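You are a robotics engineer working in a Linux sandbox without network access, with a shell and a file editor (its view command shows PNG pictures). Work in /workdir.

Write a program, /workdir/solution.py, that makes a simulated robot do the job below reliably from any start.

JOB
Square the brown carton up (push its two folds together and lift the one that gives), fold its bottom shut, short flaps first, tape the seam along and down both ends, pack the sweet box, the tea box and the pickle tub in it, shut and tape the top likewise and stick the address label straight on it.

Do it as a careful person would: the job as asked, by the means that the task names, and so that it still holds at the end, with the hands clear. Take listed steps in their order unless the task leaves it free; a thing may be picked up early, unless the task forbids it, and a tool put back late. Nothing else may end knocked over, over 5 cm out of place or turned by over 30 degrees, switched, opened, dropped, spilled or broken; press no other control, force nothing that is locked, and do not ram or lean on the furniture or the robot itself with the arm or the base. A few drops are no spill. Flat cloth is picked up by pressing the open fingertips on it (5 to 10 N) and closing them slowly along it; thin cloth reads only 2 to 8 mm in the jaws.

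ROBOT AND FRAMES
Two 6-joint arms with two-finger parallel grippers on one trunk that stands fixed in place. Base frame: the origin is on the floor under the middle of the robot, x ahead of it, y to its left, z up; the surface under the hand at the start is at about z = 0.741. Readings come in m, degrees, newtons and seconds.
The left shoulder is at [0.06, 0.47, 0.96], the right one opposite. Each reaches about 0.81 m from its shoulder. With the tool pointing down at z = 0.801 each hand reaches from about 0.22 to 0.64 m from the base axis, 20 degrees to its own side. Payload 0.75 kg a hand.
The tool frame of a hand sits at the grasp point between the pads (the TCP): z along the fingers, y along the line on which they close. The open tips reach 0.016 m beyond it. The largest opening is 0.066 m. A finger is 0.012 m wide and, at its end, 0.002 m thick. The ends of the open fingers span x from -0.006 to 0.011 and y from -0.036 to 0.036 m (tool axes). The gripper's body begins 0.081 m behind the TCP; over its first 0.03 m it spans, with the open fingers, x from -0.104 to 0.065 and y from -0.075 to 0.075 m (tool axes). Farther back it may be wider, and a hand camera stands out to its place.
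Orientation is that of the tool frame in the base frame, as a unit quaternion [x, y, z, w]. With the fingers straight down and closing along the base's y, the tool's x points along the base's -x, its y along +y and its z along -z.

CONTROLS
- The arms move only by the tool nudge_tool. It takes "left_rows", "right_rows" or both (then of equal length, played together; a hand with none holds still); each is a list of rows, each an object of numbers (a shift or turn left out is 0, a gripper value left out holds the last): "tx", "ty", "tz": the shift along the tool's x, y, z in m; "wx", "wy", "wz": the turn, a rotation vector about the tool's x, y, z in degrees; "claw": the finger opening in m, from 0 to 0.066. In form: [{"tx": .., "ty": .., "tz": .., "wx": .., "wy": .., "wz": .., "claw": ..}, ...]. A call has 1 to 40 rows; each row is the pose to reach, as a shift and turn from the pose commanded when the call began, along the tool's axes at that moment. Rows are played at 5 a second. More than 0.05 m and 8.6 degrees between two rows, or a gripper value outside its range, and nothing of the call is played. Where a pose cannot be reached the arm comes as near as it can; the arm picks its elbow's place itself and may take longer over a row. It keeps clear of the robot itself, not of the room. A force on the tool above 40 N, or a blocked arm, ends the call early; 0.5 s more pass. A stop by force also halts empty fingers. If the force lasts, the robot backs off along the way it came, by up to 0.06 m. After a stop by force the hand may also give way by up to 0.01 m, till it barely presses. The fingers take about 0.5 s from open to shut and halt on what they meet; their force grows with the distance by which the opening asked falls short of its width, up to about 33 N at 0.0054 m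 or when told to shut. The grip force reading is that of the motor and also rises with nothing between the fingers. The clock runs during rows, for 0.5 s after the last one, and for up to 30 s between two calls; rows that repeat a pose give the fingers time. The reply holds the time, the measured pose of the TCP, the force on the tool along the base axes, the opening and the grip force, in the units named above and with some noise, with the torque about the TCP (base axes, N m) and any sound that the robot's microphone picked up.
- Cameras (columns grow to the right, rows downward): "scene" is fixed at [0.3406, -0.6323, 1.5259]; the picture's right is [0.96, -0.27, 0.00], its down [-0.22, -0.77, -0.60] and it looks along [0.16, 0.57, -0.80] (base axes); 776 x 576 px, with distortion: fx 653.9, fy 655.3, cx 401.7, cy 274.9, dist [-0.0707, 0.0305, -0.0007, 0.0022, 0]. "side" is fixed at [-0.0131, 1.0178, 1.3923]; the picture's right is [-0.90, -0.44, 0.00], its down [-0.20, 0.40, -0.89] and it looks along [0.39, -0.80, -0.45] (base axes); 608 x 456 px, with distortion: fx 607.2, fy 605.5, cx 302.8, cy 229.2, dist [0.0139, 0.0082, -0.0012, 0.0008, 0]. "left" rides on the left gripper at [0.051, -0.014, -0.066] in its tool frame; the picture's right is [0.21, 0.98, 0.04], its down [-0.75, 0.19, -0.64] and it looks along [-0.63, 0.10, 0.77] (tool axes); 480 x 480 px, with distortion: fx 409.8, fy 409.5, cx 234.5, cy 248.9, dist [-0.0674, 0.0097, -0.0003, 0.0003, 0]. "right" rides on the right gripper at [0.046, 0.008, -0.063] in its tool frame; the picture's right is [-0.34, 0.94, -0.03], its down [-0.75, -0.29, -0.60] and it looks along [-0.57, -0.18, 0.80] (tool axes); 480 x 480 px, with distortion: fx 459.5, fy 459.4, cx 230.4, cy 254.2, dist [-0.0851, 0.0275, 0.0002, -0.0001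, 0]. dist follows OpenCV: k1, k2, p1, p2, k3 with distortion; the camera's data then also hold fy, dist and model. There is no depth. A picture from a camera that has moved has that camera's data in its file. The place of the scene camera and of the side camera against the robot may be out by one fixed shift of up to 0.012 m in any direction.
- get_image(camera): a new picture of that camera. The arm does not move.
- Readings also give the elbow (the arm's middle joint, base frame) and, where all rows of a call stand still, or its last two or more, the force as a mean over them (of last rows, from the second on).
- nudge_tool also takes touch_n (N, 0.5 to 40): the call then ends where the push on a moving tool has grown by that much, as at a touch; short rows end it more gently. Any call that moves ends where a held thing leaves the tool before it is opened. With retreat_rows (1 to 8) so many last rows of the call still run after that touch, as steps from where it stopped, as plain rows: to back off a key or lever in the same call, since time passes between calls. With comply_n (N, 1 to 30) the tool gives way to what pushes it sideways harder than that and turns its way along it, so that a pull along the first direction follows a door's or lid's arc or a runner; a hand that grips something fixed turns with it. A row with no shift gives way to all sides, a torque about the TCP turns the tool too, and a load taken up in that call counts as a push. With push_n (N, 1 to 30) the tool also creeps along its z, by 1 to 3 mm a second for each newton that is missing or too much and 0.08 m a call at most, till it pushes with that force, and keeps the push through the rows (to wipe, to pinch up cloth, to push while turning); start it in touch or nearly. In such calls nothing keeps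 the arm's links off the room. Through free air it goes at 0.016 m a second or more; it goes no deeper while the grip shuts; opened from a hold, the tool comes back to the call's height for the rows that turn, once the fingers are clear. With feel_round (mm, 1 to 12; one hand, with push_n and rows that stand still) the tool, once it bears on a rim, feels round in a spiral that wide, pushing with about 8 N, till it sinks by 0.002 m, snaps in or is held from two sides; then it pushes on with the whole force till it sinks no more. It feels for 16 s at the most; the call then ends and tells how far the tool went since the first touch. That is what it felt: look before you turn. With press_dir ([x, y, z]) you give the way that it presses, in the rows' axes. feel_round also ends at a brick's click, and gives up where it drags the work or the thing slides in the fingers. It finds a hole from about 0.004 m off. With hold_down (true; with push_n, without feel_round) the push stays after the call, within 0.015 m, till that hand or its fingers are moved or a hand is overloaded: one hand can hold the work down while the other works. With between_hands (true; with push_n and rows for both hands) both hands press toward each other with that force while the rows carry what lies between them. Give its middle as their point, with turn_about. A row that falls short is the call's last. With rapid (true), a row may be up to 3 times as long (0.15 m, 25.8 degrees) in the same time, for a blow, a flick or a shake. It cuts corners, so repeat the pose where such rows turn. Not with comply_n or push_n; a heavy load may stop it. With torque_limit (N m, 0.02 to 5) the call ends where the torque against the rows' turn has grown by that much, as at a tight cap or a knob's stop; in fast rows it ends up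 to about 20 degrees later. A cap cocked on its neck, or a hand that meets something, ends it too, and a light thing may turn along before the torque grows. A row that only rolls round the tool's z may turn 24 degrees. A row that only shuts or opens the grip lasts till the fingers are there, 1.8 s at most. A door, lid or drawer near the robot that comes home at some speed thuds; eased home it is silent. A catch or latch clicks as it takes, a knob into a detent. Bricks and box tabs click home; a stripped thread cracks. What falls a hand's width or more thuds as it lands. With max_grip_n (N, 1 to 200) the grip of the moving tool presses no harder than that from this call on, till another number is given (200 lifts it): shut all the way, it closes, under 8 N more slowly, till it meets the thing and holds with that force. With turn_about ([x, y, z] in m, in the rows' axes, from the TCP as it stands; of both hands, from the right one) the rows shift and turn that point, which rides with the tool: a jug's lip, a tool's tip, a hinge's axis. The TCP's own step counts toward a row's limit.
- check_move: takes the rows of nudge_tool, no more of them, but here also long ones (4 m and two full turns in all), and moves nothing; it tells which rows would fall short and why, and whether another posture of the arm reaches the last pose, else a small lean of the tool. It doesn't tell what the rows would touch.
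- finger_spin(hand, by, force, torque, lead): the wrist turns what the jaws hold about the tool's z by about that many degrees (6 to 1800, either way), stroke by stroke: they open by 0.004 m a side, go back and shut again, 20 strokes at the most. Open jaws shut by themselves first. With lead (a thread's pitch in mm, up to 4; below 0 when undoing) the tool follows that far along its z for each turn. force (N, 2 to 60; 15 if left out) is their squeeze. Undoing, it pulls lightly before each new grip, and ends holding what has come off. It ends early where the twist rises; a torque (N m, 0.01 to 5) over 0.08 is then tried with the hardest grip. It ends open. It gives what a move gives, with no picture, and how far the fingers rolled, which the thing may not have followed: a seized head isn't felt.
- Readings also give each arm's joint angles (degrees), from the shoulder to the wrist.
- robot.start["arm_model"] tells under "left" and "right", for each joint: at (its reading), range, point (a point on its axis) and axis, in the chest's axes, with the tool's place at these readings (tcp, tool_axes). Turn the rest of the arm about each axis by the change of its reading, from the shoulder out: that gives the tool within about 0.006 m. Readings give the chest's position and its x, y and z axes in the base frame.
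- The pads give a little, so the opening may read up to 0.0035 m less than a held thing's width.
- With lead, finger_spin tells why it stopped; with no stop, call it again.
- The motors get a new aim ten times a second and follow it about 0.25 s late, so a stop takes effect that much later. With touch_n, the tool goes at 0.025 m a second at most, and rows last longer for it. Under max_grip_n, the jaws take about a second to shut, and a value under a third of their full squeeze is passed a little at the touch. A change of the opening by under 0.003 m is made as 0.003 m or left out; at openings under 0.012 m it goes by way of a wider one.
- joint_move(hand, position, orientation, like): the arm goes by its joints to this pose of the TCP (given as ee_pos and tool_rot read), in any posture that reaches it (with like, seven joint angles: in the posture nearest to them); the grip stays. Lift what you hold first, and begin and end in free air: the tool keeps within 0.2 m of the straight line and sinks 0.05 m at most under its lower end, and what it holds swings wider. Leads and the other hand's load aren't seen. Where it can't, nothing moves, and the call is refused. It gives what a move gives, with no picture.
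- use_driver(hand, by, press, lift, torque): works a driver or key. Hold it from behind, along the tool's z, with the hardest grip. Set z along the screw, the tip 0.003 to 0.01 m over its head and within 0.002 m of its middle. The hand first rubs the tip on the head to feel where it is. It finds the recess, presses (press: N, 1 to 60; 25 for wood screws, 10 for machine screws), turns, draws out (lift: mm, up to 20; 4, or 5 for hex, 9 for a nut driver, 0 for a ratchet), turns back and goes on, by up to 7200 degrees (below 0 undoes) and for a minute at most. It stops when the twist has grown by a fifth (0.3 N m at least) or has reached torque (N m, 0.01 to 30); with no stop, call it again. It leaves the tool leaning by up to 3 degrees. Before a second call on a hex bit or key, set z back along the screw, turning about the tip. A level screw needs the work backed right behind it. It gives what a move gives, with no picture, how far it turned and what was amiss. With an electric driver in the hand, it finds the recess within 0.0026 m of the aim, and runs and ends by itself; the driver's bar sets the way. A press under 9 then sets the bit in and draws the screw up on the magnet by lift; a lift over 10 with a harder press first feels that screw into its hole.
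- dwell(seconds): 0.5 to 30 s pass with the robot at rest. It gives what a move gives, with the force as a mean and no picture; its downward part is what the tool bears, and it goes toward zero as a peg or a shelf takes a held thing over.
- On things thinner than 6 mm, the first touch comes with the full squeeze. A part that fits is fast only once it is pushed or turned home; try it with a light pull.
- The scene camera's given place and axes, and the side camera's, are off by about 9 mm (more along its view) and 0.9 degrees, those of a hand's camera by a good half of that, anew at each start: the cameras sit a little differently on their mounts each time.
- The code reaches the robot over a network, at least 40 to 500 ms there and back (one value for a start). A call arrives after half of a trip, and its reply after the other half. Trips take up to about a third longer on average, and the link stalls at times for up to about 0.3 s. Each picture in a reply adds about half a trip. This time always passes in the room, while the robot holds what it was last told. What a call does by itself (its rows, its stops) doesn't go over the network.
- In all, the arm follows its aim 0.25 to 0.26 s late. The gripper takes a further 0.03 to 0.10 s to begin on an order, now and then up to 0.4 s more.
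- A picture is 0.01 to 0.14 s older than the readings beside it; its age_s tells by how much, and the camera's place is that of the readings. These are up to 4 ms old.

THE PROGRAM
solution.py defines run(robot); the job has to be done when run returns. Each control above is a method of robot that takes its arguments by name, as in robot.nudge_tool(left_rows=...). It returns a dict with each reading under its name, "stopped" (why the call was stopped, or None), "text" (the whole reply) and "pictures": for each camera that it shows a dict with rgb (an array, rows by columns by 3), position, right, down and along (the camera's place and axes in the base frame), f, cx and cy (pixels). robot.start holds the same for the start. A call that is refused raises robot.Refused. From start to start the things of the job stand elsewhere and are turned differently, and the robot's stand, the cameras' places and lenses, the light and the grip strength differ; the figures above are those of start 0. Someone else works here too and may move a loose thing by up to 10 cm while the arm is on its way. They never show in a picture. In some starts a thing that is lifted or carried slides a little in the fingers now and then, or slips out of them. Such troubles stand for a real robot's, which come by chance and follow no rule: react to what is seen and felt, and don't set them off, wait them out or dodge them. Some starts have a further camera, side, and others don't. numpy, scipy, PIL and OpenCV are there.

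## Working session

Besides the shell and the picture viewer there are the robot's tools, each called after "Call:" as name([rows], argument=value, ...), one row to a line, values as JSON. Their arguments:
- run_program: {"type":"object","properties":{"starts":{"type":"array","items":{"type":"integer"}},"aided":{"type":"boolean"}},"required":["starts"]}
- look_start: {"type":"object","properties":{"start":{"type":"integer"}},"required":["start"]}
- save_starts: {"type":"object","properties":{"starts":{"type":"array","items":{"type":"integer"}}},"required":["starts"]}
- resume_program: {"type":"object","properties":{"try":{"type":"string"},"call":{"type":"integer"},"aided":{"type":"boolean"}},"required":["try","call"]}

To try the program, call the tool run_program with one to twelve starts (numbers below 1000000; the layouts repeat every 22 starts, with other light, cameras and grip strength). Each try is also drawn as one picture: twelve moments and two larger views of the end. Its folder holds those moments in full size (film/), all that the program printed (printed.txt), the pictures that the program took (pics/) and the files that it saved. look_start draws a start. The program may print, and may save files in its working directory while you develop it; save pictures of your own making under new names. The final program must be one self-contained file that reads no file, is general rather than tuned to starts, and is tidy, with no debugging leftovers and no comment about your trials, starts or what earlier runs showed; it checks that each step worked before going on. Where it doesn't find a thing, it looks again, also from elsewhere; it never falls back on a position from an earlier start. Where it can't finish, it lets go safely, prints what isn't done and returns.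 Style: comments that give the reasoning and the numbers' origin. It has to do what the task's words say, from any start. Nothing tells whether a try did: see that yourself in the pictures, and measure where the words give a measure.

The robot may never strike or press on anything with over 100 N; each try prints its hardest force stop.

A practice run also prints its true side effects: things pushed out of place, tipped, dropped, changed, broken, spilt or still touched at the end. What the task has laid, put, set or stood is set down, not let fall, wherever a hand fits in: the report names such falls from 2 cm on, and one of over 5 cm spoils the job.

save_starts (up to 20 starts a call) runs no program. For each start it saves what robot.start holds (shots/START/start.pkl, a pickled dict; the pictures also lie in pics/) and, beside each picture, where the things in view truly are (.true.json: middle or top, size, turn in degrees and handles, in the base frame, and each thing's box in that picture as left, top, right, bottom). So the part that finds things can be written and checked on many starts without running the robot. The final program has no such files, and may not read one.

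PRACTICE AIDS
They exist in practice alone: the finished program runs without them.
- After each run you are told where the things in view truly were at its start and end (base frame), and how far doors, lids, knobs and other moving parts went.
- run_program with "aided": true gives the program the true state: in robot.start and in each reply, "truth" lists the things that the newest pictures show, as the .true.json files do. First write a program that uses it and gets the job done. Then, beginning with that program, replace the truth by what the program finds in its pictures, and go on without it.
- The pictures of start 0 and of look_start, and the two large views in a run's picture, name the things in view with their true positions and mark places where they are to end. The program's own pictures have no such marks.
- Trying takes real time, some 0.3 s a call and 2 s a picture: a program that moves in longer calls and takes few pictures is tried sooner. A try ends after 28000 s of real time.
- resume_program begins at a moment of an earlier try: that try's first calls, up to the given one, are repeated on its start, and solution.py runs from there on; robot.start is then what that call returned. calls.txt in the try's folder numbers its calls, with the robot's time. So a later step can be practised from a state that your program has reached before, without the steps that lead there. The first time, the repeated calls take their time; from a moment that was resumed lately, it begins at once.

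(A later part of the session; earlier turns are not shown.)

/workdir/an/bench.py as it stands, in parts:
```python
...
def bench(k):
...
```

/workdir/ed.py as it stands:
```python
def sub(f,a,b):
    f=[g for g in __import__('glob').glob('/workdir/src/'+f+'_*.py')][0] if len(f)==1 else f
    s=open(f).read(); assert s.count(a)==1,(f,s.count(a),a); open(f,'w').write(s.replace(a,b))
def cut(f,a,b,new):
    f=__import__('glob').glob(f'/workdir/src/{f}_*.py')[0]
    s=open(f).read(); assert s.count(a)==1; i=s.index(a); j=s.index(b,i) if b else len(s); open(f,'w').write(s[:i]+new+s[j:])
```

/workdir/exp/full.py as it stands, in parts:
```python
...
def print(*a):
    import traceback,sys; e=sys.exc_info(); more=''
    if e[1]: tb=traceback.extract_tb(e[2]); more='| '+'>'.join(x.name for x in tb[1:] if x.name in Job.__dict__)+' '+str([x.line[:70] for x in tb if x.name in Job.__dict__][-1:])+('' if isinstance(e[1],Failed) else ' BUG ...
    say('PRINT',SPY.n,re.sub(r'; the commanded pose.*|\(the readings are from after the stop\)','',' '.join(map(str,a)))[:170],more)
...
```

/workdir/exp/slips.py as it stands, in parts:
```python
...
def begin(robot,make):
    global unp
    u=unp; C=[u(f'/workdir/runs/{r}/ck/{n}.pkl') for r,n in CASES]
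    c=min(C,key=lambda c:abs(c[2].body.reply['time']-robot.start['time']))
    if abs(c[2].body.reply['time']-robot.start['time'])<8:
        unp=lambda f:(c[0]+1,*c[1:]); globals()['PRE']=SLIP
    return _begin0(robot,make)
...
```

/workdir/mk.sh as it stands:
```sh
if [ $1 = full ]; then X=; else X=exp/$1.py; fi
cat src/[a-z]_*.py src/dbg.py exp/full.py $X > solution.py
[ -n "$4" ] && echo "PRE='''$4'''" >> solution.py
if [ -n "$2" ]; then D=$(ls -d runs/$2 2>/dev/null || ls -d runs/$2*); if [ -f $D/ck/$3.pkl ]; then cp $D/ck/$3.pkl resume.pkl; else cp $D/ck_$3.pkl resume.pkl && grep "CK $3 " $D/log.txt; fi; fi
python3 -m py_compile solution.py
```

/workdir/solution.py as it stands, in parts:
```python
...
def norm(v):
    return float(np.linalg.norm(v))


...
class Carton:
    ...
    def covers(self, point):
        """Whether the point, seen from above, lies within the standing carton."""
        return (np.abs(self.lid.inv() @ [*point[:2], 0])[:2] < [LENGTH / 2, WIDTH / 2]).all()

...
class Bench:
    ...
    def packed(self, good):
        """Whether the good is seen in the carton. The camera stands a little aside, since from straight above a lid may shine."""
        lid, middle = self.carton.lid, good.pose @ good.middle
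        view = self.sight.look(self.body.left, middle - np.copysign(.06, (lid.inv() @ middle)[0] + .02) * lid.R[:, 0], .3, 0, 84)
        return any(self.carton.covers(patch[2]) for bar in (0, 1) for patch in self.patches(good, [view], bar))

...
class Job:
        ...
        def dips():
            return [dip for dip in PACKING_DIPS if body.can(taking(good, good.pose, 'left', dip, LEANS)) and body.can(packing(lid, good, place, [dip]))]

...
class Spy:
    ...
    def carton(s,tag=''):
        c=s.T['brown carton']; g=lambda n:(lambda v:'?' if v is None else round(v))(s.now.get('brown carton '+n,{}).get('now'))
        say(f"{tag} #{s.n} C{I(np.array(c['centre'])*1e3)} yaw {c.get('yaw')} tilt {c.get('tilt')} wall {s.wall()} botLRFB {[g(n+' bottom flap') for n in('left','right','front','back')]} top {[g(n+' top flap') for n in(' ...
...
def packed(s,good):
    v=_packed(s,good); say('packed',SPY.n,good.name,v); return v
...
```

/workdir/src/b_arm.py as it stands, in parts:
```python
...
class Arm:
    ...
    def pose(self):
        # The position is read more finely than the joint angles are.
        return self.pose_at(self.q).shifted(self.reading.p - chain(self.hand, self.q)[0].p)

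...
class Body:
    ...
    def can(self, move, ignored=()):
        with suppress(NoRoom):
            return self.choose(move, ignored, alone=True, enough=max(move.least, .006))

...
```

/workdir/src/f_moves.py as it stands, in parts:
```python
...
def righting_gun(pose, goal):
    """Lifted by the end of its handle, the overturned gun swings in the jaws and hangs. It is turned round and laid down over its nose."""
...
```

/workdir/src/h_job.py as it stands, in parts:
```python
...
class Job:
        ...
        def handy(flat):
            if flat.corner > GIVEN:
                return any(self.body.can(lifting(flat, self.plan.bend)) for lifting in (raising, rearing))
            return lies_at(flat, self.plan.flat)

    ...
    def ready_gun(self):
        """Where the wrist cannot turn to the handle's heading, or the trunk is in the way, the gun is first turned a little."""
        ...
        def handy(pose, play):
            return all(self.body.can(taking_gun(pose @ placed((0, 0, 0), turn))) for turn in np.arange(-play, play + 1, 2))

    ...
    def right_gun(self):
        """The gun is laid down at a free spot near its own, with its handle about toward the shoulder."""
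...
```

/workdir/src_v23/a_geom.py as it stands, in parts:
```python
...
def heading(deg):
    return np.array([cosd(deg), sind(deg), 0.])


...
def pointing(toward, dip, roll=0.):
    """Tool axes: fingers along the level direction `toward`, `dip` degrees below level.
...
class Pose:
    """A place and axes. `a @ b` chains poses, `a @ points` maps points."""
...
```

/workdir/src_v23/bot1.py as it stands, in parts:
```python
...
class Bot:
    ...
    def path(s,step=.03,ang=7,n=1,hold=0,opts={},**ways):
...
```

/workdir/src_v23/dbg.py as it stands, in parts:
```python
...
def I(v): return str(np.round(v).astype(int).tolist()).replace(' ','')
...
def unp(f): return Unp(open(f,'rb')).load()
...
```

Call:
resume_program(try="112_start426", call=551, aided=true)

```text
start 426: the program ran to its end; ended at 988 s after 69 calls; force stops 0; side effects: none; picture: runs/114_start426/film.png
truly, at the start (base frame, m): brown carton middle [0.351, -0.248, 0.743], turned -106.0 degrees; sweet box middle [0.34, 0.116, 0.759], turned 96.0 degrees; brown carton inside top [0.308, -0.235, 0.82], turned -106.0 degrees; tea box middle [0.413, 0.008, 0.761], turned 146.0 degrees; pickle tub middle [0.288, -0.042, 0.764], turned -104.0 degrees; address label middle [0.539, -0.07, 0.817], turned -96.0 degrees; leaflet middle [0.577, -0.415, 0.874], turned -99.0 degrees; brown carton back top flap middle [0.395, -0.416, 0.752], turned to 0.0 degrees (shut 90.0, open 0.0); brown carton right top flap middle [0.383, -0.444, 0.746], turned to -0.0 degrees (shut 90.0, open 0.0); brown carton back wall middle [0.31, -0.392, 0.752], turned to 178.0 degrees (shut 90.0, open 0.0); brown carton front top flap middle [0.436, -0.272, 0.743], turned to 0.0 degrees (shut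 90.0, open 0.0); brown carton right wall middle [0.301, -0.421, 0.746], turned to 2.0 degrees (shut 90.0, open 0.0); brown carton left top flap middle [0.441, -0.242, 0.75], turned to 0.0 degrees (shut 90.0, open 0.0); brown carton left bottom flap middle [0.278, -0.195, 0.75], turned to 0.0 degrees (shut 90.0, open 0.0); brown carton left wall middle [0.359, -0.219, 0.75], turned to 2.0 degrees (shut 90.0, open 0.0); brown carton back bottom flap middle [0.224, -0.367, 0.752], turned to 0.0 degrees (shut 90.0, open 0.0)
truly, at the end (base frame, m): brown carton middle [0.349, -0.031, 0.794], turned 171.0 degrees; sweet box middle [0.418, 0.027, 0.766], turned -103.0 degrees; brown carton inside top [0.361, 0.045, 0.749], turned 171.0 degrees; tea box middle [0.594, 0.158, 0.761], turned 150.0 degrees; pickle tub middle [0.389, 0.512, 0.764], turned 27.0 degrees; address label middle [0.539, -0.07, 0.817], turned -96.0 degrees; brown carton right top flap middle [0.255, 0.062, 0.879], turned to 0.0 degrees (shut 90.0, open 0.0); brown carton back top flap middle [0.375, 0.147, 0.872], turned to -43.2 degrees (shut 90.0, open 0.0); brown carton front top flap middle [0.345, -0.058, 0.871], turned to -45.3 degrees (shut 90.0, open 0.0); brown carton left top flap middle [0.465, 0.028, 0.879], turned to 0.2 degrees (shut 90.0, open 0.0); brown carton right wall middle [0.255, 0.062, 0.794], turned to 88.8 degrees (shut 90.0, open 0.0); brown carton back wall middle [0.371, 0.121, 0.794], turned to 91.2 degrees (shut 90.0, open 0.0); brown carton right bottom flap middle [0.292, 0.057, 0.747], turned to 89.9 degrees (shut 90.0, open 0.0); brown carton left wall middle [0.465, 0.028, 0.794], turned to 88.8 degrees (shut 90.0, open 0.0); brown carton back bottom flap middle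 [0.365, 0.084, 0.743], turned to 90.2 degrees (shut 90.0, open 0.0); brown carton front bottom flap middle [0.355, 0.007, 0.743], turned to 90.2 degrees (shut 90.0, open 0.0)
truly, parts that move: brown carton back top flap turns from 90 (shut) to 0 (open) degrees: 0 at the start, -86.3 to 3.9 on the way, -43.2 at the end; brown carton right top flap turns from 90 (shut) to 0 (open) degrees: -0 at the start, -0.1 to 0.5 on the way, 0 at the end; brown carton back wall turns from 90 (shut) to 0 (open) degrees: 178 at the start, 45 to 178 on the way, 91.2 at the end; brown carton front top flap turns from 90 (shut) to 0 (open) degrees: 0 at the start, -90.1 to 2.5 on the way, -45.3 at the end; brown carton right wall turns from 90 (shut) to 0 (open) degrees: 2 at the start, 2 to 135 on the way, 88.8 at the end; brown carton left top flap turns from 90 (shut) to 0 (open) degrees: 0 at the start, 0 to 0.3 on the way, 0.2 at the end; brown carton left bottom flap turns from 90 (shut) to 0 (open) degrees: 0 at the start, 0 to 115.7 on the way, 89.9 at the end; brown carton left wall turns from 90 (shut) to 0 (open) degrees: 2 at the start, 2 to 135 on the way, 88.8 at the end
```

```bash
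cd /workdir && ls -t runs | head -1 && cut -c1-200 runs/$(ls -t runs | head -1)/log.txt | grep -av "^TEXT" | head -40; cat /tmp/tip3.txt
```

```text
114_start426
PRINT 551 the sweet box slipped out of the hand; trying again |  []
spot #560 sweet box True ERR [5,-1] 0
== CK s11 #560 t=912.0
-- packing the sweet box
share 561 pink 0.02 49 49 False
spot #565 sweet box True ERR [4,-1] 1
confirm #568 sweet box True ERR [5,-1] -0
share 571 pink 0.96 47 49 
REFUSED joint_move it found no way there; nothing moved
REFUSED joint_move it found no way there; nothing moved
REFUSED joint_move it found no way there; nothing moved
share 590 pink 0.06 49 49 False
spot #595 sweet box True ERR [8,-1] -0
share 601 pink 0.96 46 49 
packed 617 sweet box True
real 74
[533,-219] -128 butt d 0.64 [0, 0, 0] 84
[647,-462] -28 butt d 0.47 [1, 2, 2] 0
[407,-294] 14 butt d 0.27 [2, 2, 2] 1
[486,-280] -71 butt d 0.47 [2, 2, 2] 1
[518,-529] -35 butt d 0.35 [1, 2, 2] 0
[453,-480] 90 butt d 0.43 [1, 2, 2] 0
[473,-396] 173 butt d 0.54 [2, 2, 2] 1
[472,-519] 169 butt d 0.54 [2, 2, 2] 1
[534,-536] 44 butt d 0.43 [1, 2, 2] 0
[602,-347] 150 butt d 0.66 [2, 2, 2] 1
[410,-379] -15 butt d 0.25 [2, 2, 2] 1
[416,-336] 127 butt d 0.44 [1, 2, 2] 0
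[554,-481] 122 butt d 0.58 [2, 2, 2] 0
[532,-386] 91 butt d 0.49 [1, 2, 2] 0
[438,-269] 66 butt d 0.36 [1, 2, 2] 0
[605,-507] 109 butt d 0.62 [2, 2, 2] 1
[450,-549] 128 butt d 0.5 [2, 2, 2] 0
[471,-577] 52 butt d 0.41 [1, 2, 2] 0
[587,-262] -79 butt d 0.58 [2, 2, 2] 1
[456,-337] 110 butt d 0.45 [1, 2, 2] 0
[651,-523] -6 butt d 0.47 [2, 2, 2] 0
[406,-324] 151 butt d 0.47 [1, 2, 2] 0
[616,-556] 117 butt d 0.65 [2, 2, 2] 1
[443,-437] -66 butt d 0.35 [1, 2, 2] 0
[580,-512] -37 butt d 0.41 [1, 2, 2] 0
[402,-480] -28 butt d 0.23 [2, 2, 2] 0
[428,-339] -43 butt d 0.33 [1, 2, 2] 0
[589,-332] -25 butt d 0.45 [1, 2, 2] 0
[626,-340] 112 butt d 0.63 [2, 2, 2] 1
[489,-373] -109 butt d 0.5 [1, 2, 2] 0
[659,-488] -88 butt d 0.59 [2, 2, 2] 0
[419,-482] 95 butt d 0.41 [1, 2, 2] 0
[581,-531] -45 butt d 0.42 [1, 2, 2] 0
[509,-327] -16 butt d 0.37 [1, 2, 2] 0
[552,-261] 82 butt d 0.5 [1, 2, 2] 0
[495,-410] -48 butt d 0.37 [1, 2, 2] 0
[429,-503] -78 butt d 0.34 [1, 2, 2] 0
[482,-461] 28 butt d 0.33 [1, 2, 2] 0
[653,-286] 105 butt d 0.64 [0, 0, 0] 17
[597,-353] 150 butt d 0.65 [2, 2, 2] 1
```

```bash
cd /workdir && cat > e114.py <<'E'
from ed import sub
sub('f','''def righting_gun(pose, goal, overturned):
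    """Lifted by the end of its handle, the gun swings''','''def righting_gun(pose, goal):
    """Lifted by the end of its handle, the overturned gun swings''')
sub('f','''    for dip, askew, spin in itertools.product((85, 70, 100, 115, 130), (0, 20, -20), (180, -180) if overturned else (0, 360, -360)):
        take = pose @ Pose(butt, pointing(heading(askew), dip, spin))
        hang = Pose(goal @ [-.04, 0, length + .03], pose.R @ pointing(heading(askew), 90, spin))
''','''    for dip, askew, spin in itertools.product((85, 70, 100, 115), (0, 20, -20), (180, -180)):
        take = pose @ Pose(butt, pointing(heading(askew), dip, 180))
        hang = Pose(goal @ [-.04, 0, length + .03], pose.R @ pointing(heading(askew), 90, 180))
''')
sub('h',' Gives whether that did it."""','"""')
sub('h','''            if handy(gun.pose, 2):
                return True
''','''            if handy(gun.pose, 2):
                return
''')
sub('h','''        return handy(gun.pose, 0)
''','')
sub('h','def right_gun(self, overturned):','def right_gun(self):')
sub('h','body.can(righting_gun(gun.pose, spot, overturned))','body.can(righting_gun(gun.pose, spot))')
sub('h','body.begin(righting_gun(gun.pose, spot, overturned))','body.begin(righting_gun(gun.pose, spot))')
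sub('h','''        if rest != 'side' or not self.ready_gun():
            self.right_gun(rest != 'side')
''','''        if rest != 'side':
            self.right_gun()
''')
sub('h','"""Bring the fallen gun to lie as the hand can take it."""','"""Bring the fallen gun to lie on its side again."""')
E
./py e114.py; diff -r src_v23 src | grep -c '^[<>]'; ./py an/calls.py 114_start426/ 571 592 left | cut -c1-150; sh mk.sh slips
```

```text
86
571 g left C[349,-31,794] y171 t90 w89 [90,?,90,90]  
572 n l2 [433,367,793] F[0,0,1] w66 C[349,-31,794] y171 t90 w89 [90,?,90,90]  
573 n l4 [434,367,759] F[1,0,2] w66 C[349,-31,794] y171 t90 w89 [90,?,90,90]  
574 n l2 [433,367,758] F[2,-1,2] w66 C[349,-31,794] y171 t90 w89 [90,?,90,90]  
575 n l4 [433,367,758] F[1,-1,3] w54 C[349,-31,794] y171 t90 w89 [90,?,90,90]  
576 n l6 [410,323,824] F[-2,1,-6] w54 C[349,-31,794] y171 t90 w89 [90,?,90,90]  
577 j l0 [452,324,870] F[-1,0,-5] w54 C[349,-31,794] y171 t90 w89 [90,?,90,90]  
578 j l0 [565,286,943] F[6,-3,-2] w54 C[349,-31,794] y171 t90 w89 [90,?,90,90]  
579 j l0 [571,260,958] F[1,-2,-2] w54 C[349,-31,794] y171 t90 w89 [90,?,?,90]  
580 j l0 [564,240,960] F[2,-2,-2] w54 C[349,-31,794] y171 t90 w89 [90,?,?,90]  
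581 j l0 [553,233,959] F[0,-2,-3] w54 C[349,-31,794] y171 t90 w89 [90,?,?,90]  
582 j l0 [484,325,902] F[6,-3,0] w54 C[349,-31,794] y171 t90 w89 [90,?,90,90]  
583 j l0 [413,377,829] F[1,0,0] w54 C[349,-31,794] y171 t90 w89 [90,?,90,90]  
584 n l4 [365,364,791] F[6,-1,-3] w54 C[349,-31,794] y171 t90 w89 [90,?,90,90]  
585 n l3 [366,363,770] F[1,-1,0] w54 C[349,-31,794] y171 t90 w89 [90,?,90,90]  
586 n l2 [365,363,770] F[2,1,-1] w54 C[349,-31,794] y171 t90 w89 [90,?,90,90]  
587 n l4 [365,363,758] F[0,0,4] w52 C[349,-31,794] y171 t90 w89 [90,?,90,90]  
588 n l4 [364,363,757] F[0,0,2] w66 C[349,-31,794] y171 t90 w89 [90,?,90,90]  
589 n l6 [410,378,829] F[-7,0,1] w66 C[349,-31,794] y171 t90 w89 [90,?,90,90]  
590 g scene C[349,-31,794] y171 t90 w89 [90,?,90,90]  
591 j l0 [467,237,1032] F[5,-3,-1] w66 C[349,-31,794] y171 t90 w89 [90,?,?,90]  
592 j l0 [268,393,970] F[3,-3,1] w66 C[349,-31,794] y171 t90 w? [?,?,?,90]  
```

Call:
resume_program(try="112_start424", call=496, aided=true)

```text
start 424: the program ran to its end; ended at 831 s after 31 calls; force stops 0; side effects: pickle tub was let fall 4 cm into its place; picture: runs/115_start424/film.png
truly, at the start (base frame, m): brown carton middle [0.528, -0.147, 0.746], turned -73.0 degrees; sweet box middle [0.396, 0.002, 0.763], turned 3.0 degrees; brown carton inside top [0.485, -0.16, 0.823], turned -73.0 degrees; tea box middle [0.412, 0.262, 0.765], turned -173.0 degrees; pickle tub middle [0.303, 0.136, 0.767], turned -161.0 degrees; address label middle [0.582, 0.144, 0.82], turned -110.0 degrees; brown carton left bottom flap middle [0.438, -0.143, 0.753], turned to 0.0 degrees (shut 90.0, open 0.0); brown carton front bottom flap middle [0.443, -0.173, 0.746], turned to 0.0 degrees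 (shut 90.0, open 0.0); brown carton left wall middle [0.519, -0.118, 0.753], turned to 2.0 degrees (shut 90.0, open 0.0); brown carton back bottom flap middle [0.487, -0.316, 0.755], turned to 0.0 degrees (shut 90.0, open 0.0); label feeder middle [0.606, 0.135, 0.782], turned -110.0 degrees; brown carton right bottom flap middle [0.499, -0.344, 0.749], turned to -0.0 degrees (shut 90.0, open 0.0); brown carton left top flap middle [0.6, -0.093, 0.753], turned to 0.0 degrees (shut 90.0, open 0.0); brown carton back wall middle [0.571, -0.29, 0.755], turned to 178.0 degrees (shut 90.0, open 0.0); brown carton front top flap middle [0.613, -0.121, 0.746], turned to 0.0 degrees (shut 90.0, open 0.0); brown carton right wall middle [0.58, -0.319, 0.749], turned to 2.0 degrees (shut 90.0, open 0.0)
truly, at the end (base frame, m): brown carton middle [0.386, -0.085, 0.797], turned -174.0 degrees; sweet box middle [0.445, -0.011, 0.77], turned -82.0 degrees; brown carton inside top [0.378, -0.009, 0.752], turned -174.0 degrees; tea box middle [0.482, 0.295, 0.765], turned 158.0 degrees; pickle tub middle [0.237, 0.253, 0.767], turned 52.0 degrees; address label middle [0.582, 0.144, 0.82], turned -110.0 degrees; brown carton back top flap middle [0.364, 0.094, 0.874], turned to -45.4 degrees (shut 90.0, open 0.0); brown carton right top flap middle [0.271, -0.021, 0.882], turned to 0.8 degrees (shut 90.0, open 0.0); brown carton left top flap middle [0.484, 0.003, 0.882], turned to -1.4 degrees (shut 90.0, open 0.0); brown carton front top flap middle [0.389, -0.112, 0.875], turned to -44.2 degrees (shut 90.0, open 0.0); brown carton back wall middle [0.367, 0.067, 0.797], turned to 91.0 degrees (shut 90.0, open 0.0); brown carton right wall middle [0.27, -0.021, 0.797], turned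 to 89.0 degrees (shut 90.0, open 0.0); brown carton left wall middle [0.483, 0.003, 0.797], turned to 89.0 degrees (shut 90.0, open 0.0); brown carton back bottom flap middle [0.371, 0.029, 0.746], turned to 90.2 degrees (shut 90.0, open 0.0); brown carton front bottom flap middle [0.382, -0.047, 0.746], turned to 90.2 degrees (shut 90.0, open 0.0); brown carton right bottom flap middle [0.308, -0.016, 0.75], turned to 89.9 degrees (shut 90.0, open 0.0)
truly, parts that move: brown carton left bottom flap turns from 90 (shut) to 0 (open) degrees: 0 at the start, 0 to 116.2 on the way, 89.9 at the end; brown carton front bottom flap turns from 90 (shut) to 0 (open) degrees: 0 at the start, -1.2 to 90.4 on the way, 90.2 at the end; brown carton left wall turns from 90 (shut) to 0 (open) degrees: 2 at the start, 2 to 135 on the way, 89 at the end; brown carton back bottom flap turns from 90 (shut) to 0 (open) degrees: 0 at the start, -17.5 to 91 on the way, 90.2 at the end; brown carton right bottom flap turns from 90 (shut) to 0 (open) degrees: -0 at the start, -0 to 103.2 on the way, 89.9 at the end; brown carton left top flap turns from 90 (shut) to 0 (open) degrees: 0 at the start, -1.5 to 0 on the way, -1.4 at the end; brown carton back wall turns from 90 (shut) to 0 (open) degrees: 178 at the start, 45 to 178 on the way, 91 at the end; brown carton front top flap turns from 90 (shut) to 0 (open) degrees: 0 at the start, -87.8 to 3 on the way, -44.2 at the end
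```

```bash
cd /workdir && ls -t runs | head -1 && cut -c1-200 runs/$(ls -t runs | head -1)/log.txt | grep -av "^TEXT" | head -40
```

```text
115_start424
PRINT 496 the sweet box slipped out of the hand; trying again |  []
spot #505 sweet box True ERR [1,4] 0
== CK s11 #505 t=797.6
-- packing the sweet box
share 511 pink 0.98 39 49 
packed 527 sweet box True
real 39
```

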